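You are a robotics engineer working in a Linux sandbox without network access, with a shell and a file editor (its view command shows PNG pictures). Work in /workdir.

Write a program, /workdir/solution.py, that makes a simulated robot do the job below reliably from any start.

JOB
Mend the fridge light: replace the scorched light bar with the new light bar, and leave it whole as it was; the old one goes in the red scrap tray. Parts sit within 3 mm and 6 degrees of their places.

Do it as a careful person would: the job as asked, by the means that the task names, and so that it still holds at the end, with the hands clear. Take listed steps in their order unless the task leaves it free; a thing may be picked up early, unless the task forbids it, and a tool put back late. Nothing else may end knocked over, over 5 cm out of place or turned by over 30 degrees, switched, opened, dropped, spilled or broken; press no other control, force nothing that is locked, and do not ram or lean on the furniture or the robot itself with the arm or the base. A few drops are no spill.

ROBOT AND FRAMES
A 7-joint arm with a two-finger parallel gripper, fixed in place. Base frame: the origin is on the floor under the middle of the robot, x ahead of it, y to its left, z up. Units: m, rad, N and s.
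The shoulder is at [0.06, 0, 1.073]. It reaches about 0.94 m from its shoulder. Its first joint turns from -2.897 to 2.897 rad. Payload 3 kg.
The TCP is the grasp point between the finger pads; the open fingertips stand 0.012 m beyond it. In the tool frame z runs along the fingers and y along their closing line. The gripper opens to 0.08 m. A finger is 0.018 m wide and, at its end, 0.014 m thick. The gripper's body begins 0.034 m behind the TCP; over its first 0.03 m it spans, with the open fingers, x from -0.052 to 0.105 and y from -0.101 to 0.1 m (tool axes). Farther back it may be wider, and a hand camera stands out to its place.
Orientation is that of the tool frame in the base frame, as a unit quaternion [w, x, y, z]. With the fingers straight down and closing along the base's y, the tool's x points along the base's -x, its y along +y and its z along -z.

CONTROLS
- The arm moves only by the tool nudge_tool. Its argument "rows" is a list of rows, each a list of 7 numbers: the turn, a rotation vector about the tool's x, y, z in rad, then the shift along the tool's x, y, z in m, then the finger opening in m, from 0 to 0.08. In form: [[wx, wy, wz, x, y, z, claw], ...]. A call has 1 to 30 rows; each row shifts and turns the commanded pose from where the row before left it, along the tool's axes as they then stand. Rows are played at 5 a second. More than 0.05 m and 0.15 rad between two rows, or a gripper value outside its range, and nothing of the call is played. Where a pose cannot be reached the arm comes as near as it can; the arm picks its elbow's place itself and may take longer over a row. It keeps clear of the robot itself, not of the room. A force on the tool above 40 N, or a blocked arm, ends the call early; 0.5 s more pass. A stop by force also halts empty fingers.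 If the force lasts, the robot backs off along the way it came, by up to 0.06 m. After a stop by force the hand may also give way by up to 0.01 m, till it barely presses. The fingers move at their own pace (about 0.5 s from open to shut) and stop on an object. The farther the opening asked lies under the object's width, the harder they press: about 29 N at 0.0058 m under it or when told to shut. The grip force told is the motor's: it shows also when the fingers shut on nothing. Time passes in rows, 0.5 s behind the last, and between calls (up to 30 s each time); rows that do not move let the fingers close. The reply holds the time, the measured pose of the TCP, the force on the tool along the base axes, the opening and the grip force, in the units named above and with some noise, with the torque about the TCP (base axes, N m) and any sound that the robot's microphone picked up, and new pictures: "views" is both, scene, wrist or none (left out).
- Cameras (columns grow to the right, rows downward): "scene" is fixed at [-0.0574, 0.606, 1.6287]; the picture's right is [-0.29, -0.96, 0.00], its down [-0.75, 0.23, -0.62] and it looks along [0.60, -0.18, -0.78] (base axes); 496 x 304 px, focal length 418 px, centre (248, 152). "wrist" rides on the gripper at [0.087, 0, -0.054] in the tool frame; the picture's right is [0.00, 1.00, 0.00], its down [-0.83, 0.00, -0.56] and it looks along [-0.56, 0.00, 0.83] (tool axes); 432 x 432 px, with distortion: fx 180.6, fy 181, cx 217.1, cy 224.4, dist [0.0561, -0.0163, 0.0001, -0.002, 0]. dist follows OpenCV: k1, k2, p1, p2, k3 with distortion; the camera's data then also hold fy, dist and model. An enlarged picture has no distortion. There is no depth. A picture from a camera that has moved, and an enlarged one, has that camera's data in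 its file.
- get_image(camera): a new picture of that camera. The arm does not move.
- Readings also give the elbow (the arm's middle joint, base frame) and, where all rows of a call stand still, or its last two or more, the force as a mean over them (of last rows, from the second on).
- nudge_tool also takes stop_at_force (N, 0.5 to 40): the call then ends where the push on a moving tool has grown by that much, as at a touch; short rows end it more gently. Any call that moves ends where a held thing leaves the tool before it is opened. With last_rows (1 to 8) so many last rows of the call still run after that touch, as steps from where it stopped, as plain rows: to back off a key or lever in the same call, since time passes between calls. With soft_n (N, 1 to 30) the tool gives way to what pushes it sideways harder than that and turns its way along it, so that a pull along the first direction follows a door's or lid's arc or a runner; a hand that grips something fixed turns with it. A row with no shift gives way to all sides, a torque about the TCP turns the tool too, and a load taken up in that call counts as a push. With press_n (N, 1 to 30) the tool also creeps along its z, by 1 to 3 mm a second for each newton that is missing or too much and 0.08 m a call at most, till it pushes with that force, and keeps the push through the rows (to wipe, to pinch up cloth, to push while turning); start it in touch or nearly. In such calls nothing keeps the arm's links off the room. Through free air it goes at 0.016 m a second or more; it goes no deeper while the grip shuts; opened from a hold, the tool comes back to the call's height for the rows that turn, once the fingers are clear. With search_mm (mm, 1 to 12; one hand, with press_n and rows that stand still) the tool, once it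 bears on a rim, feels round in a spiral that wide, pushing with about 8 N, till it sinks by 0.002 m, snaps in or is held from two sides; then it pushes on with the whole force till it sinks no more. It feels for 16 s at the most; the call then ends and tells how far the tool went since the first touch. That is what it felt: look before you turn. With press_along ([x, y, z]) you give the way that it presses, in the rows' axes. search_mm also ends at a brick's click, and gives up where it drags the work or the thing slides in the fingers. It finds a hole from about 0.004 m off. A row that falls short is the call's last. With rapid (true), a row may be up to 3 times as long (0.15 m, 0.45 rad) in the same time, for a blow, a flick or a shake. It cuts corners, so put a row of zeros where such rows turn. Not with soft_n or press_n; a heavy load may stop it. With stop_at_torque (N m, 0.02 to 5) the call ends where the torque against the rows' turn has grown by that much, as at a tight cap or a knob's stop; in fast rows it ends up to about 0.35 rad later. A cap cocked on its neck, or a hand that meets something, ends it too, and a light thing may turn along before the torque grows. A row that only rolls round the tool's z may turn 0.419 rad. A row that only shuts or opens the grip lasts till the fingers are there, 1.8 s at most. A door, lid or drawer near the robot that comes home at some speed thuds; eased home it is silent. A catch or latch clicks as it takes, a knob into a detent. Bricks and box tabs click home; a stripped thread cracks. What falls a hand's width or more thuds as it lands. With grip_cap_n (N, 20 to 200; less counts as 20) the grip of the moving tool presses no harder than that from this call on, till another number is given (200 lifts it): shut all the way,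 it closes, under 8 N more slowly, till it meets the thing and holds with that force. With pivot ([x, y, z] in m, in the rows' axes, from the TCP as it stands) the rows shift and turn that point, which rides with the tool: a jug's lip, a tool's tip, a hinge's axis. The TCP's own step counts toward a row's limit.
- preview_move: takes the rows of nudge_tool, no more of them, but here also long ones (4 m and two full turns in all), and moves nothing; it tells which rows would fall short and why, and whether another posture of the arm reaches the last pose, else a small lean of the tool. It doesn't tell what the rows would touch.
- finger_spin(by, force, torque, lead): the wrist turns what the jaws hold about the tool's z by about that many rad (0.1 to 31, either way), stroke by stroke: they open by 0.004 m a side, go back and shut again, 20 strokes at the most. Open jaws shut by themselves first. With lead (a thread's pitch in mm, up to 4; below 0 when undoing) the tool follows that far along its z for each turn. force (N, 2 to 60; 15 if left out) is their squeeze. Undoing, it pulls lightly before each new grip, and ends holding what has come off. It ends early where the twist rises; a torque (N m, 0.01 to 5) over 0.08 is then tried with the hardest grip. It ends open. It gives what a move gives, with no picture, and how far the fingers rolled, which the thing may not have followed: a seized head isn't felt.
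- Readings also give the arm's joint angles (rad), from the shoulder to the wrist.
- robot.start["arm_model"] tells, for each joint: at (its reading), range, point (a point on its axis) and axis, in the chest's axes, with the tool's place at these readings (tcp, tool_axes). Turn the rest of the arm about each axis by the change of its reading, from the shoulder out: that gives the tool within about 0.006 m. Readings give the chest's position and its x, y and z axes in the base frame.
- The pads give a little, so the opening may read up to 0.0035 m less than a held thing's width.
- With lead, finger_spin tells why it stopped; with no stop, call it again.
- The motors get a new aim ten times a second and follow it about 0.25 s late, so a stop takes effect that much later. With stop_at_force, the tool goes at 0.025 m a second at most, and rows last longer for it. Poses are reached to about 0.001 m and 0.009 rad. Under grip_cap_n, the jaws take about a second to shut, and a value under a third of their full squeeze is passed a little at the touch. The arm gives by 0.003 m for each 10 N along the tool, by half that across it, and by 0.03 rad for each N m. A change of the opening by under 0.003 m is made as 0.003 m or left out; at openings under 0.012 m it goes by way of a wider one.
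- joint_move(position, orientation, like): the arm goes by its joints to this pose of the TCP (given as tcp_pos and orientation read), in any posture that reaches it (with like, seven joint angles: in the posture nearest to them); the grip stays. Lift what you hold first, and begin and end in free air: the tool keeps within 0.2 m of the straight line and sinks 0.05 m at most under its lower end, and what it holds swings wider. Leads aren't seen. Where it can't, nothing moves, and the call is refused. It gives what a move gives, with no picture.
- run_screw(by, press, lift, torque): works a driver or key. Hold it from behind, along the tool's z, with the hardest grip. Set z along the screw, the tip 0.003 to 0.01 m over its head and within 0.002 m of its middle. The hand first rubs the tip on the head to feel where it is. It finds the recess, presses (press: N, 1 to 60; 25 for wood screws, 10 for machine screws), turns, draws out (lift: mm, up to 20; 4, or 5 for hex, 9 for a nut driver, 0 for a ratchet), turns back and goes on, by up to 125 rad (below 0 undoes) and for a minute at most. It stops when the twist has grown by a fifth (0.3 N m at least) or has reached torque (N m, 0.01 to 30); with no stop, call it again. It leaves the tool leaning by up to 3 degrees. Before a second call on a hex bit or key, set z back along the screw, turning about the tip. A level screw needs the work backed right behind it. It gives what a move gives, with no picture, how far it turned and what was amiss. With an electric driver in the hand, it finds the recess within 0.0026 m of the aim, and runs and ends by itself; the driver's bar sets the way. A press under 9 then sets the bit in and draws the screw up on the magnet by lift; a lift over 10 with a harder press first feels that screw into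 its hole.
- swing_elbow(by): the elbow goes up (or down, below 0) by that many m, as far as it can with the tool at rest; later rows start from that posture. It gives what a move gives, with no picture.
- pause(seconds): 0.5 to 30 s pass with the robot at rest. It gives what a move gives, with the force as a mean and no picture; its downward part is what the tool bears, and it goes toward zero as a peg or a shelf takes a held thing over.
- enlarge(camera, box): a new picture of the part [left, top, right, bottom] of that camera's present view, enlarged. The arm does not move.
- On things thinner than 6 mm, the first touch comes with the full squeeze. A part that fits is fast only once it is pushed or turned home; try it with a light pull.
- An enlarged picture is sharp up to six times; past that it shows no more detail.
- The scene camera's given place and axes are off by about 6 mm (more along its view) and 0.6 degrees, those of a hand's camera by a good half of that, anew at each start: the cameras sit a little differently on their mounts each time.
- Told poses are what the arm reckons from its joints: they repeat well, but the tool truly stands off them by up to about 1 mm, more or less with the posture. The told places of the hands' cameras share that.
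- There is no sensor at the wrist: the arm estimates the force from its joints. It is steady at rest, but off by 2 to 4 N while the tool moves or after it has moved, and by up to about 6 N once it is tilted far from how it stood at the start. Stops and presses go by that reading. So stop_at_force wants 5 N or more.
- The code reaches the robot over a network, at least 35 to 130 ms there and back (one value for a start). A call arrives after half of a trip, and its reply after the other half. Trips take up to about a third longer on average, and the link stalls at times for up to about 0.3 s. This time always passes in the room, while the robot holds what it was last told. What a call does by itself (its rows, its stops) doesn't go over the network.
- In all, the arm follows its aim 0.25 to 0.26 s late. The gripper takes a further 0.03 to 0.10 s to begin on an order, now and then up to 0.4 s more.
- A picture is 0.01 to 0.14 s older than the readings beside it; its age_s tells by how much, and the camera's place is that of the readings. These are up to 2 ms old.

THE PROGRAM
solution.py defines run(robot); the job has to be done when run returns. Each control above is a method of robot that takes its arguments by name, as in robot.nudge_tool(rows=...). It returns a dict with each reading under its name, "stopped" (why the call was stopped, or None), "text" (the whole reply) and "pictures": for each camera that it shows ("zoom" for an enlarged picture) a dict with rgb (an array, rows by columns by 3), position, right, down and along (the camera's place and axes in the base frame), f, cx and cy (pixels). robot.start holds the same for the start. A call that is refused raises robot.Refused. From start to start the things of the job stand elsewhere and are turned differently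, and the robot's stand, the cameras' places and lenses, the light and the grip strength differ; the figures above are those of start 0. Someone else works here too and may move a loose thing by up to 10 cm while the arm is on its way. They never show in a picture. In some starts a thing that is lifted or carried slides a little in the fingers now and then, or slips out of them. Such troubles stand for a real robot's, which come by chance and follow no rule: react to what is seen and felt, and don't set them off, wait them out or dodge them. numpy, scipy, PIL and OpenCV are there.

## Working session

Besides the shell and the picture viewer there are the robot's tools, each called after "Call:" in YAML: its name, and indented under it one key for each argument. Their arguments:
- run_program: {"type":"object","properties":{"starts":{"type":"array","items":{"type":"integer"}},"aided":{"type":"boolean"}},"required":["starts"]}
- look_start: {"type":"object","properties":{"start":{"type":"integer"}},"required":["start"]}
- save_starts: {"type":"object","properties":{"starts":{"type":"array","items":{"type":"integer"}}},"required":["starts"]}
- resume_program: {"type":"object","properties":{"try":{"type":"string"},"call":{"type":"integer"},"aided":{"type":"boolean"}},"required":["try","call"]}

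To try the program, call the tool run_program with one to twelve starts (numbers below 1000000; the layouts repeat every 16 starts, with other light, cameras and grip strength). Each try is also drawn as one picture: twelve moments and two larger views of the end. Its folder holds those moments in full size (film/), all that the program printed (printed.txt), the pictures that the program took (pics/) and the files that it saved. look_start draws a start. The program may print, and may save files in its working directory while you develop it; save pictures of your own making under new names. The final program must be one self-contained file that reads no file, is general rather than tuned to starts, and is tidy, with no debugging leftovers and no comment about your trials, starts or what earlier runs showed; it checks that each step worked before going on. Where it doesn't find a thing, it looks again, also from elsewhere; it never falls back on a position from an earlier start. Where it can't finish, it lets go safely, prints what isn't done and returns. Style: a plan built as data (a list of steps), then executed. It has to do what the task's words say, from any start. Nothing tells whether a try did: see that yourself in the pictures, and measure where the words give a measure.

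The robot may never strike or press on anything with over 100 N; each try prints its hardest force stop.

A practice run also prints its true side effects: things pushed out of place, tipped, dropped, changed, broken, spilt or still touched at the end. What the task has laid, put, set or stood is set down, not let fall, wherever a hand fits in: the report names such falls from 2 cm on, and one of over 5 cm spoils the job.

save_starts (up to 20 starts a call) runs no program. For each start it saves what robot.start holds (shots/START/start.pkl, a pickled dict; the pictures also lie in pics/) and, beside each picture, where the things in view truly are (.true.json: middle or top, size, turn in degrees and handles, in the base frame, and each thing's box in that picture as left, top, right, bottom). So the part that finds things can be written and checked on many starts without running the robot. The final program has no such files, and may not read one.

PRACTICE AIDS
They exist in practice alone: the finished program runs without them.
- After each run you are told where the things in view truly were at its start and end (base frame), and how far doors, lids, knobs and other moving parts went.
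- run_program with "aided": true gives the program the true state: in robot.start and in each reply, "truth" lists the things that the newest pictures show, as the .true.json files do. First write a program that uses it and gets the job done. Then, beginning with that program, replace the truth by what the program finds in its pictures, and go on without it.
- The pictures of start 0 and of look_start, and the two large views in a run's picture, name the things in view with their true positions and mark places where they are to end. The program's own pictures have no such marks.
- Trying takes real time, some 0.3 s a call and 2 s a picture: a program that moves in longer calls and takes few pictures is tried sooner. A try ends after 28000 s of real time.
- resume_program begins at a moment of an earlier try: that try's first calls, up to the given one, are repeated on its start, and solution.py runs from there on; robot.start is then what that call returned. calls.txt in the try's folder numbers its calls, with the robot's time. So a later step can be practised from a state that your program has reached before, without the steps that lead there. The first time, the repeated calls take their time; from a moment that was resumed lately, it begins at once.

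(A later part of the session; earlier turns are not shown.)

```bash
cd /workdir && ls && ls dev dev/src && wc -l dev/src/*.py && cat dev/mk.sh && cat dev/src/a_head.py dev/src/b_models.py
```

```text
dev
pics
runs
shots
solution.py
start0
dev:
base.py
cal1.py
cal2.py
cal3.py
cal4.py
cal5.pk
dims.py
ed.py
ev.py
lg.py
lg.sh
main.py
maps.py
mk.sh
mont.py
off1.py
off2.py
pk.py
src
t1.py
t2.py
t3.py
t4.py
t5.py
t6.py
vis0.py

dev/src:
a_head.py
b_models.py
c_vision.py
d_arm.py
e_job.py
x_drop.py
x_inject.py
x_run.py
x_settle.py
x_stat.py
z_debug.py
  105 dev/src/a_head.py
  157 dev/src/b_models.py
  304 dev/src/c_vision.py
  117 dev/src/d_arm.py
  572 dev/src/e_job.py
   36 dev/src/x_drop.py
    8 dev/src/x_inject.py
   37 dev/src/x_run.py
   26 dev/src/x_settle.py
   60 dev/src/x_stat.py
   85 dev/src/z_debug.py
 1507 total
#!/bin/bash
cd /workdir/dev/src
cat a_head.py b_models.py c_vision.py d_arm.py e_job.py > ../main.py
if [ "$1" = final ]; then cp ../main.py /workdir/solution.py; else cat ../main.py z_debug.py $1 > /workdir/solution.py; fi
cd /workdir && python3 -c "import solution" && wc -l dev/main.py
"""Mend the fridge light: strip it, scrap the scorched bar and rebuild it round the new one."""
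import itertools
from dataclasses import dataclass, replace

import cv2
import numpy as np
from numpy.linalg import inv, norm
from scipy.spatial import ConvexHull
from scipy.spatial.transform import Rotation

# What is to be done, how, and with what. The light is rebuilt in the leaflet's order.
PLAN = [
    ("find the light, the tray and the new bar", "survey"),
    ("take the cover off", "move", "cover", "bench"),
    ("take the diffuser out", "move", "diffuser", "bench"),
    ("pull the first clip", "move", "first clip", "bench"),
    ("pull the second clip", "move", "second clip", "bench"),
    ("lift the reflector off", "move", "reflector", "bench"),
    ("lay the scorched bar in the scrap tray", "move", "scorched bar", "tray"),
    ("set the new bar on the pins", "move", "new bar", "seat"),
    ("put the reflector back", "move", "reflector", "seat"),
    ("push the second clip home", "move", "second clip", "seat"),
    ("push the first clip home", "move", "first clip", "seat"),
    ("put the diffuser back", "move", "diffuser", "seat"),
    ("snap the cover on", "move", "cover", "seat"),
]


class Setback(Exception):
    """Something did not go as meant; the step can look again and retry."""


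class Stuck(Exception):
    """The job cannot be finished."""


# ---------------------------------------------------------------- poses and solids

def pose(shift=(0, 0, 0), turn=(0, 0, 0)):
    """The 4x4 pose with this position and rotation vector."""
    T = np.eye(4)
    T[:3, :3] = cv2.Rodrigues(np.array(turn, float))[0]
    T[:3, 3] = shift
    return T


def shift_of(T):
    return T[:3, 3]


def turn_of(T):
    return Rotation.from_matrix(T[:3, :3]).as_rotvec()


def heading_of(T):
    return np.arctan2(T[1, 0], T[0, 0])


def raised(T, height):
    return pose((0, 0, height)) @ T


def levelled(T):
    return pose(shift_of(T), (0, 0, heading_of(T)))


def moved(T, points):
    return np.asarray(points) @ T[:3, :3].T + T[:3, 3]


def grid(*axes):
    return np.array(list(itertools.product(*axes)), float)


def span(low, high, step):
    return np.linspace(low, high, int(np.ceil((high - low) / step)) + 1)


def ring(radius, z, x=0.0, corners=24):
    angle = np.arange(corners) * 2 * np.pi / corners
    return np.c_[x + radius * np.cos(angle), radius * np.sin(angle), np.full(corners, z)]


def rect(length, width, z, x=0.0, y=0.0):
    return np.array([(x + i * length / 2, y + j * width / 2, z)
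                     for i, j in ((1, 1), (-1, 1), (-1, -1), (1, -1))])


def block(length, width, bottom, top, x=0.0, bevel=0.0):
    """The corners of a box, with all its edges bevelled if asked."""
    if not bevel:
        return np.vstack([rect(length, width, z, x) for z in (bottom, top)])
    short, slim = length - 2 * bevel, width - 2 * bevel
    return np.vstack([block(short, slim, bottom, top, x),
                      block(length, slim, bottom + bevel, top - bevel, x),
                      block(short, width, bottom + bevel, top - bevel, x)])


def faces(points):
    """The planes (outward normal, offset) that bound the points' convex hull."""
    return np.unique(ConvexHull(points).equations.round(9), axis=0)


DOWN = pose(turn=(np.pi, 0, 0))  # from an upright thing's axes to those of the tool over it


# ---------------------------------------------------------------- the things and the hand

# How a colour changes across an edge, outside to inside: weights of R, G, B and |R - B|.
PALE, WARM, RED = (0, 0, 0, -1), (1, 0, -1, 0), (1, -1, 0, 0)
GREEN, BLUE, CREAM = (-0.5, 1, -0.5, 0), (-1, 0, 1, 0), (1, 0, -0.85, 0)
DARK, ANY = (-0.33, -0.33, -0.33, 0), (0, 0, 0, 0)

# Surface colours, whatever their brightness: blueness, greenness and how far they may be off.
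HUES = {"bench": (0.29, 0, 0.14), "white": (0, 0, 0.14), "haze": (0.08, 0, 0.11),
        "red": (-0.48, -0.29, 0.3), "green": (0.2, 0.33, 0.2), "cream": (-0.12, 0.04, 0.11)}


class Shape:
    """Convex solids, seen by their outlines, and flat marks on them, each with its edge tint."""

    def __init__(self, solids, marks=()):
        pieces = [*solids, *marks]
        self.corners = np.vstack([points for points, _ in pieces])
        ends = np.cumsum([len(points) for points, _ in pieces])
        spans = [(np.arange(end - len(points), end), tint)
                 for (points, tint), end in zip(pieces, ends)]
        self.solids, self.marks = spans[:len(solids)], spans[len(solids):]


@dataclass(eq=False)
class Kind:
    """A sort of thing. Its frame lies in the middle of its underside, with x along it."""
    size: tuple            # length, width, height
    shape: Shape
    sketch: list           # its look from above: (hue, outline), painted in this order
    bulk: list = None      # the solids to keep clear of, if not just its box
    grip_z: float = 0.0    # height of the TCP over its underside in a plain grasp
    opening: float = 0.0   # finger opening to take it with
    snaps: bool = False    # a push fit
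    round: bool = False    # alike from all sides
    righting: float = 0.0  # the turn about its y that brings a toppled thing nearer to upright

    def __post_init__(self):
        length, width, height = self.size
        self.box = block(length, width, 0, height)
        self.bulk = self.bulk or [self.box]
        self.bounds = [faces(solid) for solid in self.bulk]
        self.skin = grid(span(-length / 2, length / 2, 0.012),
                         span(-width / 2, width / 2, 0.012), (0, height))


def on_bench(hue, length, width, z):
    """The sketch of a plain thing, seen at about the height z, with bench all round it."""
    off = 0.009 + 0.6 * z
    return [(hue, rect(length, width, z)),
            *[("bench", rect(length, 0.012, z, y=side * (width / 2 + off))) for side in (1, -1)],
            *[("bench", rect(0.012, width, z, x=side * (length / 2 + off))) for side in (1, -1)]]


def light_bar(leds):
    solids = [(block(0.132, 0.024, 0, 0.012), PALE),
              *[(block(0.008, 0.007, 0.0123, 0.0137, x), WARM) for x in leds]]
    marks = [(rect(0.094, 0.014, 0.0124), BLUE),
             *[(ring(0.0037, 0.012, x, 12), DARK) for x in PINS]]
    return Kind((0.132, 0.024, 0.012), Shape(solids, marks),
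                on_bench("white", 0.132, 0.024, 0.008), grip_z=0.0168, opening=0.038)


PINS, PIN_TOP = (0.056, -0.056), 0.064
NEW_BAR = light_bar(leds=(-0.036, -0.012, 0.012, 0.036))
SCORCHED_BAR = light_bar(leds=(-0.036, 0.036))
REFLECTOR_FENCE = [*[block(0.003, 0.033, 0.01, 0.013, x) for x in (-0.04, 0.04)],
                   *[block(0.083, 0.003, 0.01, 0.013) + (0, y, 0) for y in (-0.015, 0.015)]]
REFLECTOR_RIMS = [rect(0.136, 0.0338, 0.01), rect(0.096, 0.016, 0.01), rect(0.083, 0.033, 0.013),
                  *[ring(0.0037, 0.01, x, 12) for x in PINS]]
REFLECTOR = Kind(
    (0.136, 0.034, 0.013),
    Shape([(solid, None) for solid in (block(0.136, 0.034, 0, 0.01), *REFLECTOR_FENCE)],
          [(rim, ANY) for rim in REFLECTOR_RIMS]),
    on_bench("white", 0.136, 0.034, 0.01), grip_z=0.0145, opening=0.054)
CLIP_BODY = np.vstack([ring(0.008, 0), ring(0.008, 0.0125), ring(0.0066, 0.0146)])
CLIP = Kind(
    (0.016, 0.016, 0.0146), Shape([(CLIP_BODY, GREEN)]),
    [("green", ring(0.008, 0.008)), *[("not green", rect(0.012, 0.012, 0.008, x, y))
                                      for x, y in grid((-0.017, 0.017), (-0.017, 0.017))]],
    grip_z=0.015, opening=0.036, snaps=True, round=True)
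CLIP_ON_ITS_HEAD = replace(
    CLIP, shape=Shape([(moved(pose((0, 0, 0.0146), (0, np.pi, 0)), CLIP_BODY), GREEN)]),
    righting=-np.pi / 2)
CLIP_ON_ITS_SIDE = replace(
    CLIP, shape=Shape([(moved(pose((-0.0073, 0, 0.008), (0, np.pi / 2, 0)), CLIP_BODY), GREEN)]),
    size=(0.0146, 0.016, 0.016), bulk=None, grip_z=0.014, round=False, righting=-np.pi / 2)
CLIPS = (CLIP, CLIP_ON_ITS_HEAD, CLIP_ON_ITS_SIDE)
DIFFUSER = Kind(
    (0.076, 0.026, 0.013), Shape([(block(0.0764, 0.0262, 0, 0.0133, bevel=0.002), CREAM)]),
    on_bench("cream", 0.076, 0.026, 0.008), grip_z=0.017, opening=0.046)
COVER = Kind(
    (0.1545, 0.0503, 0.042),
    Shape([(block(0.1545, 0.0503, 0.0405, 0.0415), PALE)]),
    on_bench("haze", 0.16, 0.056, 0.03), grip_z=0.032, opening=0.074, snaps=True)
TRAY = Kind(
    (0.18, 0.11, 0.024), Shape([(block(0.18, 0.11, 0, 0.024), RED)]),
    on_bench("red", 0.18, 0.11, 0.018),
    bulk=[block(0.006, 0.11, 0, 0.024, x) for x in (-0.087, 0.087)]
    + [block(0.18, 0.006, 0, 0.024) + (0, y, 0) for y in (-0.052, 0.052)])
TRAY_FLOOR = (0.168, 0.098, 0.004)
JIG_SOLIDS = [(block(0.2, 0.1, 0, 0.0125, bevel=0.002), PALE), (block(0.244, 0.024, 0, 0.004), PALE),
              (block(0.164, 0.06, 0.012, 0.034), None),
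              *[(block(0.018, 0.04, 0.0125, 0.028, x, 0.0015), RED) for x in (-0.089, 0.089)]]
JIG = Kind(
    (0.244, 0.1, 0.076), Shape(JIG_SOLIDS), on_bench("white", 0.2, 0.1, 0.02),
    bulk=[block(0.2, 0.1, 0, 0.0125), block(0.244, 0.024, 0, 0.007),
          block(0.196, 0.04, 0, 0.028), block(0.164, 0.06, 0, 0.036),
          *[block(0.005, 0.005, 0, PIN_TOP, x) for x in PINS]])
COVERED_JIG = replace(JIG, shape=Shape([*JIG_SOLIDS, (block(0.1545, 0.0503, 0.034, 0.0757), PALE)]))
# The leaflet's frame lies in its front edge, from which it leans back over its foot.
LEAFLET_RUNGS = [rect(0.42, 0.002, z, y=0.001 + 0.553 * z) for z in (0, 0.08, 0.265)]
LEAFLET = Kind(
    (0.42, 0.2, 0.265),
    Shape([(np.vstack(LEAFLET_RUNGS[:2]), PALE), (np.vstack(LEAFLET_RUNGS[1:]), None),
           (block(0.42, 0.19, 0, 0.002) + (0, 0.105, 0), PALE)]),
    [("white", rect(0.4, 0.03, 0, y=0.022)),
     *[("bench", rect(0.1, 0.02, 0, x, -0.016)) for x in (-0.15, -0.05, 0.05, 0.15)],
     *[("bench", rect(0.03, 0.03, 0, x)) for x in (-0.235, 0.235)]],
    bulk=[np.vstack([*LEAFLET_RUNGS, rect(0.42, 0.002, 0, y=0.2)])])

# The light's parts from the bottom up, and their seats in the jig's frame.
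SEATS = {
    "scorched bar": (SCORCHED_BAR, (0, 0, 0.034)),
    "new bar": (NEW_BAR, (0, 0, 0.034)),
    "reflector": (REFLECTOR, (0, 0, 0.046)),
    "first clip": (CLIP, (PINS[0], 0, 0.056)),
    "second clip": (CLIP, (PINS[1], 0, 0.056)),
    "diffuser": (DIFFUSER, (0, 0, 0.056)),
    "cover": (COVER, (0, 0, 0.034)),
}

FINGERTIP = 0.0126  # how far the fingers stand beyond the TCP
WIDE_OPEN = 0.08
HAND_BODY = np.vstack(
    [grid(span(-0.035, 0.035, 0.014), span(-0.101, 0.101, 0.014), [-0.034]),
     grid(span(-0.052, 0.105, 0.014), span(-0.05, 0.05, 0.014), [-0.034]),
     grid((-0.035, 0.035), (-0.101, 0.101), (-0.06, -0.09)),
     grid((-0.052, 0.11), (-0.05, 0.05), (-0.06, -0.09))]
    + [ring(0.065, z, corners=10) for z in (-0.12, -0.17, -0.22, -0.27)])


def fingers(opening):
    """The solids of both fingers in the tool's frame: for each its tip and its shank."""
    tip = grid((-0.009, 0.009), (0, 0.014), (-0.006, FINGERTIP))
    shank = np.vstack([grid((-0.01, 0.01), (0.004, 0.015), [-0.006]),
                       grid((-0.011, 0.011), (0.006, 0.028), [-0.034])])
    return [(solid + (0, opening / 2, 0)) * (1, side, 1)
            for solid in (tip, shank) for side in (1, -1)]


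def hand_points(opening):
    """Points all over the hand, in the tool's frame."""
    tips = grid(span(-0.009, 0.009, 0.005), opening / 2 + span(0, 0.014, 0.005), [FINGERTIP])
    return np.vstack([tips, tips * (1, -1, 1), *fingers(opening), HAND_BODY])
```

```bash
cd /workdir && cat dev/src/c_vision.py
```

```text
# ---------------------------------------------------------------- seeing

def camera_pose(picture):
    axes = np.array([picture[axis] for axis in ("right", "down", "along")]).T
    return pose(picture["position"], Rotation.from_matrix(axes).as_rotvec())


def hues_of(rgb):
    r, g, b = np.moveaxis(rgb + 4.0, -1, 0)
    return (b - r) / (b + r), (2 * g - r - b) / (2 * g + r + b)


def white_balance(rgb):
    """Channel gains that give the bench, the picture's one large blue area, its own hue."""
    smooth = cv2.blur(rgb.astype(np.float32), (5, 5))
    blueness = hues_of(smooth)[0]
    bench = np.median(smooth[abs(blueness - np.percentile(blueness, 92)) < 0.05], axis=0)
    gains = np.array([1 - HUES["bench"][0], 1, 1 + HUES["bench"][0]]) / (bench + 4)
    return (gains * (160 + 4)).astype(np.float32)


class View:
    """A picture without distortion, its camera's pose, and the solids that hide parts of it."""

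    def __init__(self, picture, gains, correction=np.eye(4)):
        self.rgb = picture["rgb"].astype(np.float32) * gains
        self.size = np.array(self.rgb.shape[1::-1])
        self.focal = picture["f"]
        self.centre = np.array([picture["cx"], picture["cy"]]) - 0.5
        self.camera = camera_pose(picture) @ correction
        self.tool = None
        self.hand = []
        smooth = cv2.GaussianBlur(self.rgb, (0, 0), 0.8)
        self.channels = np.dstack([smooth, abs(smooth[..., 0] - smooth[..., 2])])

    def pixels(self, points):
        """Where points given in the camera's frame show."""
        return self.focal * points[..., :2] / np.maximum(points[..., 2:], 1e-3) + self.centre

    def screens(self, solids):
        """The faces, in the camera's frame, of the hand and of these solids."""
        return [faces(moved(inv(self.camera), solid)) for solid in [*self.hand, *solids]]


class Chart:
    """A view laid out flat, as seen from straight above, on the level through a middle point."""

    def __init__(self, view, middle, half, cell=0.0025):
        self.origin, self.cell = np.array(middle) - (half, half, 0), cell
        x, y = np.meshgrid(*[np.arange(0, 2 * half, cell)] * 2)
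        points = moved(inv(view.camera), self.origin + np.dstack([x, y, 0 * x]))
        at = view.pixels(points).astype(np.float32)
        shown = np.ones(view.rgb.shape[:2], np.uint8)
        for solid in view.hand:
            outline = view.pixels(moved(inv(view.camera), solid)).clip(-9999, 9999)
            cv2.fillConvexPoly(shown, cv2.convexHull(outline.astype(np.int32)), 0)
        shown = cv2.erode(shown, np.ones((5, 5), np.uint8))
        self.seen = cv2.remap(shown, at, None, cv2.INTER_NEAREST) > 0
        self.hues = hues_of(cv2.remap(view.channels[..., :3], at, None, cv2.INTER_LINEAR))

    def likeness(self, hue, unseen=0.4):
        blueness, greenness, spread = HUES[hue.split()[-1]]
        alike = np.exp(-(np.hypot(self.hues[0] - blueness, self.hues[1] - greenness) / spread) ** 2)
        alike = 1 - alike if hue.startswith("not") else alike
        return np.where(self.seen, alike, unseen).astype(np.float32)

    def room(self):
        """Each cell's distance from anything that is not bare bench, and from the bench's edge."""
        bare = (self.likeness("bench", unseen=0) > 0.3).astype(np.uint8)
        whole = cv2.morphologyEx(bare | ~self.seen, cv2.MORPH_CLOSE, np.ones((75, 75), np.uint8))
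        return [cv2.distanceTransform(area, cv2.DIST_L2, 3) * self.cell for area in (bare, whole)]

    def cells(self, points):
        """Rows and columns of these points, kept within the chart."""
        index = np.round((points - self.origin)[..., :2] / self.cell).astype(int)
        index = index.clip(0, len(self.seen) - 1)
        return index[..., 1], index[..., 0]

    def matches(self, sketch, turns, count=4):
        """The (score, x, y, heading) of the places that look most like the sketch."""
        maps = {hue: self.likeness(hue) for hue, _ in sketch}
        half = int(max(norm(outline[:, :2], axis=1).max() for _, outline in sketch) / self.cell) + 1
        peaks = []
        for turn in turns:
            layers = np.full((2 * half + 1,) * 2, -1, np.int32)
            for k, (_, outline) in enumerate(sketch):
                corners = moved(pose(turn=(0, 0, turn)), outline)[:, :2] / self.cell + half
                cv2.fillConvexPoly(layers, np.round(corners * 16).astype(np.int32), k, shift=4)
            score = 1.0
            for k, (hue, _) in enumerate(sketch):
                kernel = (layers == k).astype(np.float32)
                share = cv2.filter2D(maps[hue], -1, kernel / kernel.sum(),
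                                     borderType=cv2.BORDER_CONSTANT).clip(0)
                score = score * (np.sqrt(share) if k else share ** 2)
            for _ in range(count):
                _, best, _, cell = cv2.minMaxLoc(score)
                peaks.append((best, *(self.origin[:2] + self.cell * np.array(cell)), turn))
                cv2.circle(score, cell, half * 2 // 3, 0, -1)
        found = []
        for score, x, y, turn in sorted(peaks, reverse=True):
            if all(np.hypot(x - u, y - v) > 0.6 * half * self.cell or abs(np.sin(turn - other)) > 0.5
                   for _, u, v, other in found):
                found.append((score, x, y, turn))
        return found[:count]


def ray_hits(planes, points, margin):
    """Whether the lines of sight through the points meet a solid, and whether before them."""
    along, gap = points @ planes[:, :3].T, margin - planes[:, 3]
    depth = gap / np.where(abs(along) < 1e-12, 1e-12, along)
    near = np.where(along < 0, depth, 0).max(1)
    meets = near < np.where(along >= 0, depth, np.inf).min(1)
    return meets, meets & (near < 1)


def edge_samples(view, shape, corners, screens):
    """Points on a shape's visible edges: corner indices, place between them, normal and tint."""
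    pixels = view.pixels(corners)
    hulls = [faces(corners[index]) for index, _ in shape.solids]
    loops = [(index[ConvexHull(pixels[index], qhull_options="QJ").vertices], tint, k)
             for k, (index, tint) in enumerate(shape.solids) if tint]
    for index, tint in shape.marks:
        x, y = pixels[index].T
        if x @ np.roll(y, -1) < y @ np.roll(x, -1):
            loops.append((index[::-1], tint, None))
    found = [np.zeros((0, 9))]
    for first, tint, own in loops:
        second = np.roll(first, -1)
        length = norm(pixels[second] - pixels[first], axis=1)
        count = np.clip(length // 6, length > 1.5, 80).astype(int)
        t = np.concatenate([(np.arange(n) + 0.5) / max(n, 1) for n in count])
        i, j = np.repeat(first, count), np.repeat(second, count)
        t = t * corners[i, 2] / (t * corners[i, 2] + (1 - t) * corners[j, 2])
        points = corners[i] + t[:, None] * (corners[j] - corners[i])
        side = pixels[j] - pixels[i]
        normal = side[:, ::-1] * (1, -1) / norm(side, axis=1, keepdims=True)
        at = view.pixels(points)
        keep = ((at > 3) & (at < view.size - 4)).all(1) & (points[:, 2] > 0.01)
        nearby = [(planes, -0.0003) for k, planes in enumerate(hulls) if k != own]
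        for planes, margin in nearby + [(planes, 0.001) for planes in screens]:
            if tint is PALE and own is not None:  # a pale outline shows only against the bench
                keep &= ~ray_hits(planes, points, 0.0007)[0]
            else:
                keep &= ~ray_hits(planes, points, margin)[1]
        found.append(np.c_[i, j, t, normal, np.tile(tint, (len(t), 1))][keep])
    found = np.vstack(found)
    return *found[:, :2].T.astype(int), found[:, 2:3], found[:, 3:5], found[:, 5:]


def nearest_edges(view, at, normal, tint, reach):
    """How far along each normal the picture has an edge of that tint, and whether it has one."""
    offsets = np.arange(-np.ceil(reach) - 2, np.ceil(reach) + 2.1, 0.5)
    profile = 0
    for aside in (-2, 0, 2):
        line = (at + aside * normal[:, ::-1] * (-1, 1))[:, None] + offsets[:, None] * normal[:, None]
        profile = profile + cv2.remap(view.channels, line.astype(np.float32), None,
                                      cv2.INTER_LINEAR, borderMode=cv2.BORDER_REPLICATE) / 3
    step = profile[:, :-4] - profile[:, 4:]
    gain = np.where(tint.any(1)[:, None], np.einsum("nsc,nc->ns", step, tint),
                    norm(step[..., :3], axis=2) / 2)
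    before, here, after, offsets = gain[:, :-2], gain[:, 1:-1], gain[:, 2:], offsets[3:-3]
    peaks = np.where((here >= before) & (here > after), here, 0)
    k = (peaks * np.exp(-0.7 * (offsets / reach) ** 2)).argmax(1)
    pick = np.arange(len(k)), k
    bend = np.minimum(before[pick] - 2 * here[pick] + after[pick], -1e-6)
    between = np.clip((before[pick] - after[pick]) / bend, -1, 1) / 4
    return offsets[k] + between, peaks[pick] > 7


def fit_edges(sights, shape, slack, reach):
    """Parameters that lay a shape's edges on those of some pictures, and their support.

    A sight is a view, its screens, and the shape's pose in its camera for given parameters.
    Slack is how far each parameter may stray from zero, reach how far off an edge may be.
    Support is the share of the edges that agree, lessened if some parameter is not borne out.
    """
    slack = np.array(slack, float)
    x = np.zeros(len(slack))
    while True:
        columns = []
        for view, screens, place in sights:
            corners = moved(place(x), shape.corners)
            i, j, t, normal, tint = edge_samples(view, shape, corners, screens)
            if len(i) < 12:
                return x, 0.0
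            points = shape.corners[i] + t * (shape.corners[j] - shape.corners[i])
            at = view.pixels(moved(place(x), points))
            slope = [((view.pixels(moved(place(x + 1e-6 * e), points)) - at) * normal).sum(1) / 1e-6
                     for e in np.eye(len(x))]
            scale = view.focal / np.median(corners[i, 2])
            window = max(2.0, reach * scale)
            columns.append((np.array(slope).T, *nearest_edges(view, at, normal, tint, window),
                            np.full(len(i), window), np.full(len(i), max(1.3, 0.0004 * scale))))
        slope, offset, found, window, near = map(np.concatenate, zip(*columns))
        change = np.zeros(len(x))
        for softness in (0.6, 0.4, 0.25, 0.25):
            miss = (offset - slope @ change) / (softness * window)
            weight = found / (1 + miss ** 2) ** 2 / np.maximum(1, window / 3) ** 2
            change = np.linalg.solve(slope.T @ (slope * weight[:, None]) + np.diag(slack ** -2),
                                     slope.T @ (weight * offset) - x / slack ** 2)
        x = x + change
        if reach < 0.0006:
            agree, say = found & (abs(offset - slope @ change) < near), slope ** 2 + 1e-9
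            return x, np.sqrt(agree.mean() * (agree @ say / say.sum(0)).min())
        reach *= 0.65


def fit_pose(views, kind, guesses, slack, reach, hidden_by=()):
    """The pose near one of the guesses at which a thing shows best in the views, and how well."""
    screens, fits = [view.screens(hidden_by) for view in views], []
    if kind.round:
        slack = (*slack[:5], 1e-5)
    for guess in guesses:
        sights = [(view, planes, lambda x, start=inv(view.camera) @ guess: start @ pose(x[:3], x[3:]))
                  for view, planes in zip(views, screens)]
        x, support = fit_edges(sights, kind.shape, slack, reach)
        fits.append((guess @ pose(x[:3], x[3:]), support))
        if support > 0.95:
            break
    return max(fits, key=lambda fit: fit[1])


def edge_nearness(view, blur):
    """For each of eight directions, how near each pixel is to an edge that runs that way."""
    dx, dy = (cv2.Sobel(view.channels[..., :3], -1, *order) / 8 for order in ((1, 0), (0, 1)))
    steepest = np.hypot(dx, dy).argmax(2)[..., None]
    dx, dy = (np.take_along_axis(d, steepest, 2)[..., 0] for d in (dx, dy))
    maps = []
    for angle in np.arange(8) * np.pi / 8:
        aligned = np.sin(np.arctan2(dy, dx) - angle) ** 16 * np.tanh(np.hypot(dx, dy) / 4)
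        widened = cv2.dilate(aligned.astype(np.float32), np.ones((blur, blur), np.uint8))
        maps.append(np.pad(cv2.GaussianBlur(widened, (0, 0), blur / 2)[1:-1, 1:-1], 1))
    return np.array(maps)


def scour(views, kind, middle):
    """Guesses at where a long part lies round a pose, face up but maybe leaning on something."""
    loops = [rect(*kind.size), *[kind.shape.corners[index] for index, _ in kind.shape.marks]]
    dashes = np.array([(a + t * (b - a), a + (t + 0.01) * (b - a))
                       for loop in loops if len(loop) == 4 for a, b in zip(loop, np.roll(loop, -1, 0))
                       for t in span(0.15, 0.85, 0.2 if norm(b - a) > 0.06 else 0.7)])

    def scores(tries, maps):
        turns = Rotation.from_rotvec(tries[:, 3:]).as_matrix()
        points = dashes.reshape(-1, 3) @ turns.transpose(0, 2, 1) + tries[:, None, :3]
        total = 0
        for view, nearness in zip(views, maps):
            at = view.pixels(moved(inv(view.camera) @ middle, points))
            along = at[:, 1::2] - at[:, ::2]
            way = np.round(np.arctan2(along[..., 1], along[..., 0]) * 8 / np.pi).astype(int) % 8
            at = np.round(at[:, ::2]).clip(0, view.size - 1).astype(int)
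            total = total + nearness[way, at[..., 1], at[..., 0]].mean(1)
        return total

    noise = np.random.default_rng(0).standard_normal
    tries = noise((300000, 6)) * (0.07, 0.03, 0.022, 0.12, 0.2, 0.2)
    maps = [edge_nearness(view, 7) for view in views]
    score = np.concatenate([scores(batch, maps) for batch in np.split(tries, 60)])
    for blur, kept in ((5, 1500), (3, 500)):
        maps = [edge_nearness(view, blur) for view in views]
        tries = tries[np.argsort(-score)[:kept]]
        score = scores(tries, maps)
        for _ in range(40):
            others = tries + noise(tries.shape) * (1, 0.5, 0.7, 25, 12, 8) * blur * 0.0006
            other = scores(others, maps)
            tries[other > score], score = others[other > score], np.maximum(score, other)
    guesses = []
    for x in tries[np.argsort(-score)]:
        if all(abs((x - known) / (1, 1, 1, 50, 20, 20)).max() > 0.004 for known in guesses):
            guesses.append(x)
    return [middle @ pose(x[:3], x[3:]) for x in guesses[:25]]


class Eye:
    """The camera on the hand."""

    def __init__(self, robot, arm):
        self.robot, self.arm = robot, arm
        self.lens = robot.start["pictures"]["wrist"]
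        self.mount = inv(arm.at) @ camera_pose(self.lens)
        self.correction = np.eye(4)
        self.gains = None

    def shoot(self, points=None):
        """A new view, enlarged round the points if any are given."""
        size = len(self.lens["rgb"])
        box = [0, 0, size, size]
        if points is not None:
            local = moved(inv(self.arm.at @ self.mount @ self.correction), points)
            at = self.lens["f"] * local[:, :2] / np.maximum(local[:, 2:], 0.01)
            at = (at + (self.lens["cx"], self.lens["cy"])).clip(0, size)
            half = int(np.clip(np.ptp(at, axis=0).max() / 2 + 10, size / 12, size / 2))
            x, y = ((at.min(0) + at.max(0)) / 2).clip(half, size - half).astype(int).tolist()
            box = [x - half, y - half, x + half, y + half]
        picture = self.robot.enlarge(camera="wrist", box=box)["pictures"]["zoom"]
        if self.gains is None:
            self.gains = white_balance(picture["rgb"])
        view = View(picture, self.gains, self.correction)
        view.tool = camera_pose(picture) @ inv(self.mount)
        palm = block(0.026, 0.2, -0.06, -0.034)
        view.hand = [moved(view.tool, solid) for solid in (*fingers(self.arm.width), palm)]
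        return view
```

```bash
cd /workdir && cat dev/src/d_arm.py
```

```text
# ---------------------------------------------------------------- moving

class Arm:
    """Turns paths of tool poses into rows, and knows roughly what the arm can reach."""

    GRIP_FORCE = 40
    GIVE = 0.00015  # m for each N across the tool
    WRIST_DEPTH, WRIST_OFFSET, FULL_STRETCH = 0.207, 0.088, 0.719

    def __init__(self, robot):
        self.robot, self.reading = robot, robot.start
        self.aim, self.claw = self.at, WIDE_OPEN
        model = robot.start["arm_model"]
        self.shoulder = np.add(robot.start["chest position"], model["point"][0])
        self.roll_range = model["range"][-1]

    @property
    def at(self):
        w, x, y, z = self.reading["orientation"]
        return pose(self.reading["tcp_pos"], Rotation.from_quat([x, y, z, w]).as_rotvec())

    @property
    def width(self):
        return self.reading["width"]

    def polar(self, point):
        """A point's distance from the arm's axis, and its bearing."""
        x, y = (point - self.shoulder)[:2]
        return np.hypot(x, y), np.arctan2(y, x)

    def posture(self, T):
        """How far the arm stretches for a tool pose, and the angle of its last joint there."""
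        wrist = shift_of(T) - self.WRIST_DEPTH * T[:3, 2] - self.shoulder
        x, y, z = wrist @ T[:3, :3]
        low = np.mean(self.roll_range) - np.pi
        roll = (np.arctan2(y, -x) - low) % (2 * np.pi) + low
        return np.hypot(np.hypot(x, y) - self.WRIST_OFFSET, z), roll

    def reaches(self, T, spare=0.0):
        stretch, roll = self.posture(T)
        low, high = self.roll_range
        return (stretch < self.FULL_STRETCH - spare and low + 0.1 < roll < high - 0.1
                and self.polar(shift_of(T))[0] > 0.33)

    def waypoints(self, path, step=0.04):
        """Poses a row apart along a path, turning the way that keeps the wrist off its stop."""
        def split(T):
            heading = heading_of(T)
            wanted = self.polar(shift_of(T))[1] + np.pi - self.posture(T)[1]
            heading += 2 * np.pi * np.round((wanted - heading) / (2 * np.pi))
            return heading, pose(turn=turn_of(pose(turn=(0, 0, -heading)) @ T))

        poses = []
        for start, end in zip([self.aim, *path], path):
            (heading, lean), (end_heading, end_lean) = split(start), split(end)
            shift, swing = shift_of(end) - shift_of(start), end_heading - heading
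            tilt = turn_of(inv(lean) @ end_lean)
            rows = int(np.ceil(max(norm(shift) / step, (abs(swing) + norm(tilt)) / 0.13, 1)))
            poses += poses[-1:]
            poses += [pose(shift_of(start) + t * shift, (0, 0, heading + t * swing))
                      @ lean @ pose(turn=t * tilt) for t in np.arange(1, rows + 1) / rows]
        return poses

    def play(self, poses, **options):
        """Send poses as rows and keep track of the commanded pose; False if the arm stopped."""
        for first in range(0, len(poses), 30):
            batch = [self.aim, *poses[first:first + 30]]
            steps = [inv(a) @ b for a, b in zip(batch, batch[1:])]
            rows = [[*turn_of(step).tolist(), *shift_of(step).tolist(), float(self.claw)]
                    for step in steps]
            self.reading = self.robot.nudge_tool(rows=rows, grip_cap_n=self.GRIP_FORCE, **options)
            if self.reading["stopped"]:
                nearest = min(batch, key=lambda T: norm(shift_of(T - self.at)))
                self.aim = raised(nearest, self.at[2, 3] - nearest[2, 3])
                return False
            self.aim = batch[-1]
            if "out of reach" in self.reading["text"]:
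                self.aim = self.at
        return True

    def follow(self, *path, step=0.04, **options):
        return self.play(self.waypoints(path, step), **options)

    def feel_towards(self, T, step=0.002):
        """Move slowly to a pose; True if something is touched on the way."""
        return not self.follow(T, step=step, stop_at_force=6)

    def set_fingers(self, opening, rows=2):
        self.claw = opening
        if not self.play([self.aim] * rows):
            self.play([self.aim] * rows)

    def glide(self, *path, step=0.04):
        """Follow a path through free air, and there learn how far the commanded pose has drifted."""
        if not self.follow(*path, step=step):
            raise Setback("the arm was stopped on its way")
        drift = inv(self.aim) @ self.at
        shift, turn = shift_of(drift), turn_of(drift)
        self.aim = self.aim @ pose(shift * (1 if norm(shift) > 0.0015 else 0.35),
                                   turn * (1 if norm(turn) > 0.012 else 0.2))

    def press(self):
        """Push along the fingers, yielding to the side load if need be; True if it snaps."""
        aside = np.zeros(3)
        for force in (27, 30, 30):
            self.play([pose(aside) @ self.aim] * 6, press_n=force)
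            if "snap" in self.reading["text"]:
                break
            aside = np.multiply(self.reading["force"], (self.GIVE, self.GIVE, 0))
        self.aim = raised(self.aim, self.at[2, 3] - self.aim[2, 3])
        return "snap" in self.reading["text"]

    def feel_for_hole(self):
        """Bear down lightly and spiral round until what is held sinks in."""
        self.play([self.aim] * 2, press_n=8, search_mm=3)
        self.aim = pose(shift_of(self.at) - shift_of(self.aim)) @ self.aim
```

```bash
cd /workdir && sed -n 1,330p dev/src/e_job.py
```

```text
# ---------------------------------------------------------------- the job

@dataclass(eq=False)
class Thing:
    name: str
    kind: Kind
    seat: np.ndarray = None  # where it belongs, in the jig's frame
    pose: np.ndarray = None  # where it was last seen or left
    lost: bool = False       # known not to be there any more
    fell: bool = False       # dropped, and not set down since

    def solids(self):
        return [moved(self.pose, solid) for solid in self.kind.bulk]


# How far a fit may stray from its guess: along and about a thing's x, y and z.
LYING = (0.02, 0.02, 0.0005, 0.002, 0.002, 0.2)
FIXED = (0.001, 0.001, 0.00001, 0.00001, 0.00001, 0.005)
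SEATED = (0.002, 0.001, 0.00002, 0.0002, 0.0002, 0.01)
GRIPPED = (0.003, 0.00002, 0.003, 0.0002, 0.05, 0.0002)
ASKEW = (0.005, 0.001, 0.005, 0.05, 0.1, 0.05)
LEANING = (0.005, 0.005, 0.003, 0.1, 0.1, 0.1)


class Job:
    """Keeps track of where everything is, and carries out the plan's steps."""

    USUAL_BENCH_HEIGHT = 0.74  # a first guess only: the jig is then measured and touched
    HOVER = 0.052              # how far over a grasp or a resting place the hand stops to look
    OVER_PINS = 0.078          # the height over the bench at which a part is clear of the jig
    ATTEMPTS = 10
    NUDGES = [(0, 0), (0, 0), (0.001, 0), (-0.001, 0), (0, 0.001), (0, -0.001)]

    def __init__(self, robot):
        self.robot = robot
        self.arm = Arm(robot)
        self.eye = Eye(robot, self.arm)
        self.jig, self.tray = Thing("jig", COVERED_JIG), Thing("scrap tray", TRAY)
        self.leaflet = Thing("leaflet", LEAFLET)
        self.parts = {name: Thing(name, kind, pose(at)) for name, (kind, at) in SEATS.items()}
        self.bench = self.USUAL_BENCH_HEIGHT
        self.chart = None   # the bench from above
        self.held = None    # the part in the hand
        self.grip = None    # its pose in the tool's frame
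        self.sure = False   # whether that pose has been borne out by a picture
        self.off_centre = 0.0  # how far to one side the camera shows a part between the fingers
        self.met = {}       # where the hand first met each of the light's parts

    # ---- room to move

    def others(self, *but):
        things = [self.jig, self.tray, self.leaflet, *self.parts.values()]
        return [t for t in things if not (t.pose is None or t.lost or t in (self.held, *but))]

    def gap(self, points, things):
        """The least distance from the points to these things; below zero inside one."""
        gaps = [1.0]
        for thing in things:
            local = moved(inv(thing.pose), points)
            gaps += [(local @ planes[:, :3].T + planes[:, 3]).max(1).min()
                     for planes in thing.kind.bounds]
        return min(gaps)

    def clearance(self, poses, opening, loaded=False):
        """The least room that the hand, with what it holds if loaded, has at these poses."""
        points = hand_points(opening)
        if loaded and self.held:
            points = np.vstack([points, moved(self.grip, self.held.kind.skin)])
        under_body = min(moved(T, HAND_BODY)[:, 2].min() for T in poses) - self.bench
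        return min(under_body, self.gap(np.vstack([moved(T, points) for T in poses]), self.others()))

    def usable(self, T, opening, margin, spare=0.0):
        """Whether the hand can come straight down to this pose."""
        way = [raised(T, height) for height in (0, self.HOVER / 2, self.HOVER)]
        return (all(self.arm.reaches(at, spare) for at in way)
                and self.clearance(way, opening) > margin)

    def travel(self, goal, opening=None):
        """Go up, across and down to a pose, by the lowest way that is clear."""
        arm, start = self.arm, self.arm.aim
        arm.claw = arm.claw if opening is None else opening
        width = max(arm.width, arm.claw)
        margin = min(0.014, self.clearance([start, goal], width, loaded=True) - 0.001)
        low, high = sorted((start[2, 3], goal[2, 3]))
        tops = [*np.arange(high, low - 0.001, -0.03), *np.arange(high + 0.015, high + 0.3, 0.015)]
        for top, pull in itertools.product(tops, (0, 0.15, 0.3)):
            path = [raised(T, top - T[2, 3]) for T in (start, goal)]
            if pull:
                across = arm.waypoints(path)
                middle = across[len(across) // 2 + 1]
                inward = (arm.shoulder - shift_of(middle)) * (pull, pull, 0)
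                path.insert(1, pose(inward) @ middle)
            path = [T for T, last in zip([*path, goal], [start, *path])
                    if not np.allclose(T, last, atol=0.002)] or [goal]
            way = arm.waypoints(path, step=0.015)
            if (all(arm.posture(T)[0] < arm.FULL_STRETCH + 0.004 for T in way)
                    and self.clearance(way, width, loaded=True) > margin):
                return arm.glide(*path, goal)
        raise Setback("there is no clear way for the hand")

    # ---- finding things

    def stations(self, target):
        """Poses from which to look over the bench round a point, the best first."""
        distance, bearing = self.arm.polar(target)
        for inward, swing, height in ((0.1, 0, 0.36), (0, 0.25, 0.3), (0, -0.25, 0.3),
                                      (0.2, 0, 0.33), (0.1, 0.7, 0.38), (0.1, -0.7, 0.38)):
            radius, angle = np.clip(distance - inward, 0.42, 0.7), bearing + swing
            x, y = self.arm.shoulder[:2] + radius * np.array([np.cos(angle), np.sin(angle)])
            upright = pose((x, y, self.bench + height), (0, 0, angle + np.pi))
            yield upright @ pose(turn=(0, 0.22, 0)) @ DOWN

    def screens(self, thing):
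        """The solids that may hide parts of a thing."""
        solids = [solid for other in self.others(thing) for solid in other.solids()]
        if self.held and self.held is not thing:
            solids.append(moved(self.arm.at @ self.grip, self.held.kind.box))
        return solids

    def measure(self, thing, views, guesses, slack, reach, enough=0.5):
        """Update a thing's pose, and for a clip which way up it is, if it shows near a guess."""
        best = enough
        for kind in CLIPS if thing.kind in CLIPS and slack is not SEATED else [thing.kind]:
            if kind is CLIP_ON_ITS_SIDE:
                guesses = [guess @ pose(turn=(0, 0, turn * np.pi / 6))
                           for guess in guesses for turn in range(12)]
            found, support = fit_pose(views, kind, guesses, slack, reach, self.screens(thing))
            if support > best:
                thing.kind, thing.pose, thing.lost, best = kind, found, False, support + 0.02
            if best > 0.99:
                break
        return best > enough

    def search(self, thing, view, target):
        """Take a close look at each place where a view's colours suggest that a thing may be."""
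        kind = thing.kind
        level = kind.sketch[0][1][0, 2]
        chart = Chart(view, (*target[:2], self.bench + level), 0.55)
        turns = [0] if kind in CLIPS else np.arange(0, np.pi, 0.1)
        for score, x, y, heading in chart.matches(kind.sketch, turns, 6 if kind in CLIPS else 4):
            middle = np.array([x, y, self.bench + level])
            slack = (0.02, 0.02, 0.01, 0.002, 0.002, 0.2) if thing is self.jig else LYING
            if kind in CLIPS:  # it lies on the first thing that the line of sight meets
                sight = np.linspace(shift_of(view.camera), middle, 150)
                solid = [t for t in self.others(thing) if t.kind not in CLIPS]
                middle = next((p for p in sight if self.gap([p - (0, 0, level)], solid) < 0), middle)
                slack = LEANING if middle[2] > sight[-1, 2] else LYING
            guess = pose(middle - (0, 0, level), (0, 0, heading))
            taken = [t for t in self.others(thing) if norm(shift_of(t.pose - guess)) < 0.012]
            if score > 0.04 and not taken and self.gap([middle], self.others(thing, self.jig)) > 0:
                closer = self.eye.shoot(moved(guess, np.vstack(kind.bulk)))
                if self.measure(thing, [closer], [guess], slack, 0.012):
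                    return True
        return False

    def rummage(self, part, views):
        """Look for a long part that may have fallen onto something, round where it was lost."""
        middle = levelled(part.pose)
        middle[2, 3] = self.bench + 0.035
        views.append(self.eye.shoot(moved(middle, block(0.36, 0.16, -0.035, 0.05))))
        return len(views) > 1 and self.measure(
            part, views[-2:], scour(views[-2:], part.kind, middle), LEANING, 0.004, enough=0.55)

    def spot_leaflet(self, view):
        """Find the leaflet, which faces the robot from behind the work, so as to keep off it."""
        middle = moved(view.tool, (-0.1, 0, 0.4))
        chart = Chart(view, (*middle[:2], self.bench), 0.6, cell=0.005)
        turns = self.arm.polar(middle)[1] - np.pi / 2 + np.arange(-1.2, 1.2, 0.05)
        guesses = [pose((x, y, self.bench), (0, 0, heading))
                   for _, x, y, heading in chart.matches(LEAFLET.sketch, turns)]
        found, support = fit_pose([view], LEAFLET, guesses, LYING, 0.02)
        if support > 0.7:
            self.leaflet.pose = found

    def hunt(self, things, target):
        """Look for things from one station after another till they are found."""
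        views = []
        for station in self.stations(target):
            self.travel(station, None if self.held else WIDE_OPEN)
            view = self.eye.shoot()
            self.spot_leaflet(view)
            if self.chart is None and self.jig not in things:
                self.chart = Chart(view, (*target[:2], self.bench), 0.55)
            things = [thing for thing in things if not (
                self.search(thing, view, target)
                or thing.fell and thing.kind not in CLIPS and self.rummage(thing, views))]
            if not things:
                return
        raise Stuck("could not find the " + " and the ".join(thing.name for thing in things))

    def workplace(self):
        """The middle of the bench's part within reach, as the scene camera shows it."""
        picture = self.robot.start["pictures"]["scene"]
        view = View(picture, white_balance(picture["rgb"]))
        chart = Chart(view, (*self.arm.shoulder[:2], self.bench), 0.8, cell=0.01)
        rows, columns = np.nonzero(chart.likeness("bench", unseen=0) > 0.5)
        points = chart.origin + chart.cell * np.c_[columns, rows, 0 * rows]
        points = points[norm((points - self.arm.shoulder)[:, :2], axis=1) < 0.8]
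        return points.mean(0) if len(points) else shift_of(self.arm.at)

    def over_jig(self, turn=0.0, back=0.0):
        return self.jig.pose @ pose((0, 0, 0.125), (0, 0, turn)) @ pose((-back, 0, 0)) @ DOWN

    def place_jig(self, found):
        """Take this for the jig's pose, with the light as it is at the start."""
        found = levelled(found)
        middle = np.mean(self.arm.roll_range)
        self.jig.pose = min(found, found @ pose(turn=(0, 0, np.pi)),
                            key=lambda T: abs(self.arm.posture(T @ DOWN)[1] - middle))
        self.bench = found[2, 3]
        for part in self.parts.values():
            if part.kind is not NEW_BAR:
                part.pose = self.jig.pose @ part.seat

    def calibrate(self):
        """Fix the camera's mounting and the jig's pose by three views and a touch on the cover."""
        arm, outline = self.arm, moved(self.jig.pose, COVERED_JIG.shape.corners)
        views = [self.eye.shoot(outline)]
        for turns in ((-1.5, -1.1, -0.7), (1.5, 1.1, 0.7), (0,)):
            poses = [self.over_jig(turn, back * bool(turn)) for back in (0.04, 0) for turn in turns]
            poses = [T for T in poses if arm.reaches(T) and self.clearance([T], WIDE_OPEN) > 0.01]
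            if poses:
                self.travel(poses[0], WIDE_OPEN)
                views.append(self.eye.shoot(outline))
        if not poses:
            raise Stuck("the light is out of reach")
        cover = self.parts["cover"]
        top = cover.seat[2, 3] + COVER.size[2] + FINGERTIP
        arm.claw = 0.02
        touched = (arm.feel_towards(self.jig.pose @ pose((0, 0, top + 0.008)) @ DOWN, step=0.005)
                   or arm.feel_towards(self.jig.pose @ pose((0, 0, top - 0.015)) @ DOWN))
        jig = raised(self.jig.pose, arm.at[2, 3] - top - self.bench)
        arm.claw = WIDE_OPEN
        arm.follow(self.over_jig())
        if not touched:
            raise Stuck("the cover is not where it shows")

        def sight(view):
            return view, view.screens([]), lambda x: (
                inv(view.camera @ pose(x[:3], x[3:6])) @ jig @ pose((*x[6:8], 0), (0, 0, x[8])))
        sights, slack = list(map(sight, views)), [0.003] * 3 + [0.005] * 3 + [0.01, 0.01, 0.03]
        x, support = max((fit_edges(sights, COVERED_JIG.shape, slack, reach)
                          for reach in (0.012, 0.02, 0.03)), key=lambda fit: fit[1])
        if support < 0.5:
            raise Stuck("the jig does not show clearly")
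        self.eye.correction = pose(x[:3], x[3:6])
        self.jig.kind = JIG
        self.place_jig(jig @ pose((*x[6:8], 0), (0, 0, x[8])))

    def survey(self):
        self.hunt([self.jig], self.workplace())
        self.place_jig(self.jig.pose)
        self.calibrate()
        middle = moved(self.jig.pose, (0.1, -0.02, 0))
        self.hunt([self.tray, self.parts["new bar"]], middle)

    def seated(self, thing):
        """Whether a thing is in its seat, or on the way there down its pins."""
        if thing.seat is None:
            return False
        off = inv(self.jig.pose @ thing.seat) @ thing.pose
        return (norm(off[:2, 3]) < 0.003 and abs(off[2, 3]) < 0.003 and not thing.kind.righting
                and norm(turn_of(off)[:2 if thing.kind.round else 3]) < 0.04)

    def flat(self, thing):
        """Whether a thing lies flat on the bench or in the tray."""
        return thing.pose[2, 3] < self.bench + 0.007 and thing.pose[2, 2] > np.cos(0.04)

    def glance(self, thing):
        """Look for a thing where it should be, from where the hand is."""
        if self.seated(thing):
            view = self.eye.shoot(np.vstack([moved(self.jig.pose, JIG.bulk[0]), *thing.solids()]))
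            self.measure(self.jig, [view], [self.jig.pose], FIXED, 0.001)
            slack, reach = SEATED, 0.002
        else:
            view = self.eye.shoot(moved(thing.pose, thing.kind.box))
            slack, reach = LYING if self.flat(thing) else LEANING, 0.006
        thing.lost = not self.measure(thing, [view], [thing.pose], slack, reach)
        return not thing.lost

    def find(self, thing):
        """Bring the hand over a thing and measure it there; hunt for it if it has gone."""
        for _ in range(3):
            if thing.lost:
                self.hunt([thing], shift_of(thing.pose))
            if thing is self.tray:
                self.travel(raised(self.tray_spot() @ inv(self.grip), 0.07))
            elif self.seated(thing):
                self.travel(self.over_jig(), WIDE_OPEN)
            else:
                grasp, opening = self.grasp_for(thing)
                self.travel(raised(grasp, self.HOVER), opening)
            if self.glance(thing):
                return
        raise Setback(f"the {thing.name} does not show clearly")

    def lies(self, part, goal):
        """Whether a part, as last measured, is where this goal wants it."""
        if goal == "seat":
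            return self.seated(part)
        corners = moved(inv(self.tray.pose), moved(part.pose, part.kind.box))
        in_tray = (abs(corners) < (0.09, 0.055, 0.03)).all()
        return in_tray if goal == "tray" else self.flat(part) and not part.kind.righting

    # ---- choosing grasps and resting places

    def grasp_for(self, part):
        """The plainest reachable and free tool pose to take a part with, and the opening.

        A toppled part is taken at a slant, so that the hand can then turn it far the other way.
        """
        kind = part.kind
        if self.seated(part):
            at = pose(shift_of(part.pose), (0, 0, heading_of(self.jig.pose)))
            return raised(at, kind.grip_z) @ DOWN, kind.opening
        turns = np.arange(12) * np.pi / 6 if kind.round else np.array([0, np.pi])
        sides = sorted((part.pose @ pose(turn=(0, 0, turn)) for turn in turns),
                       key=lambda T: -T[:3, 0] @ self.jig.pose[:3, 0])
        if kind is CLIP_ON_ITS_SIDE:
            sides += [side @ pose(turn=(0, 0, np.pi / 2)) for side in sides]
        most = max(0, kind.size[0] / 2 - 0.016)
        options = grid(span(-most, most, most / 4) if most else [0], np.linspace(-0.8, 0.8, 17),
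                       (0, 0.12, -0.12), (0, 0.17, -0.17, 0.33, -0.33) if most else [0],
                       (0, -0.008, 0.012), (0, 0.004), range(len(sides)))
        way = np.array([1 if kind.round else side[:3, 0] @ part.pose[:3, 0] for side in sides])
        way = way[options[:, -1].astype(int)].round()
        best = np.outer(way * -kind.righting / 2, (0, 1, 0, 0, 0, 0, 0))
        costs = (abs(options - best) / (0.03, 0.12, 0.06, 0.12, 0.02, 0.002, 50)).sum(1) + 20 * (way == 0)
        for margin in (0.005, 0.002):
```

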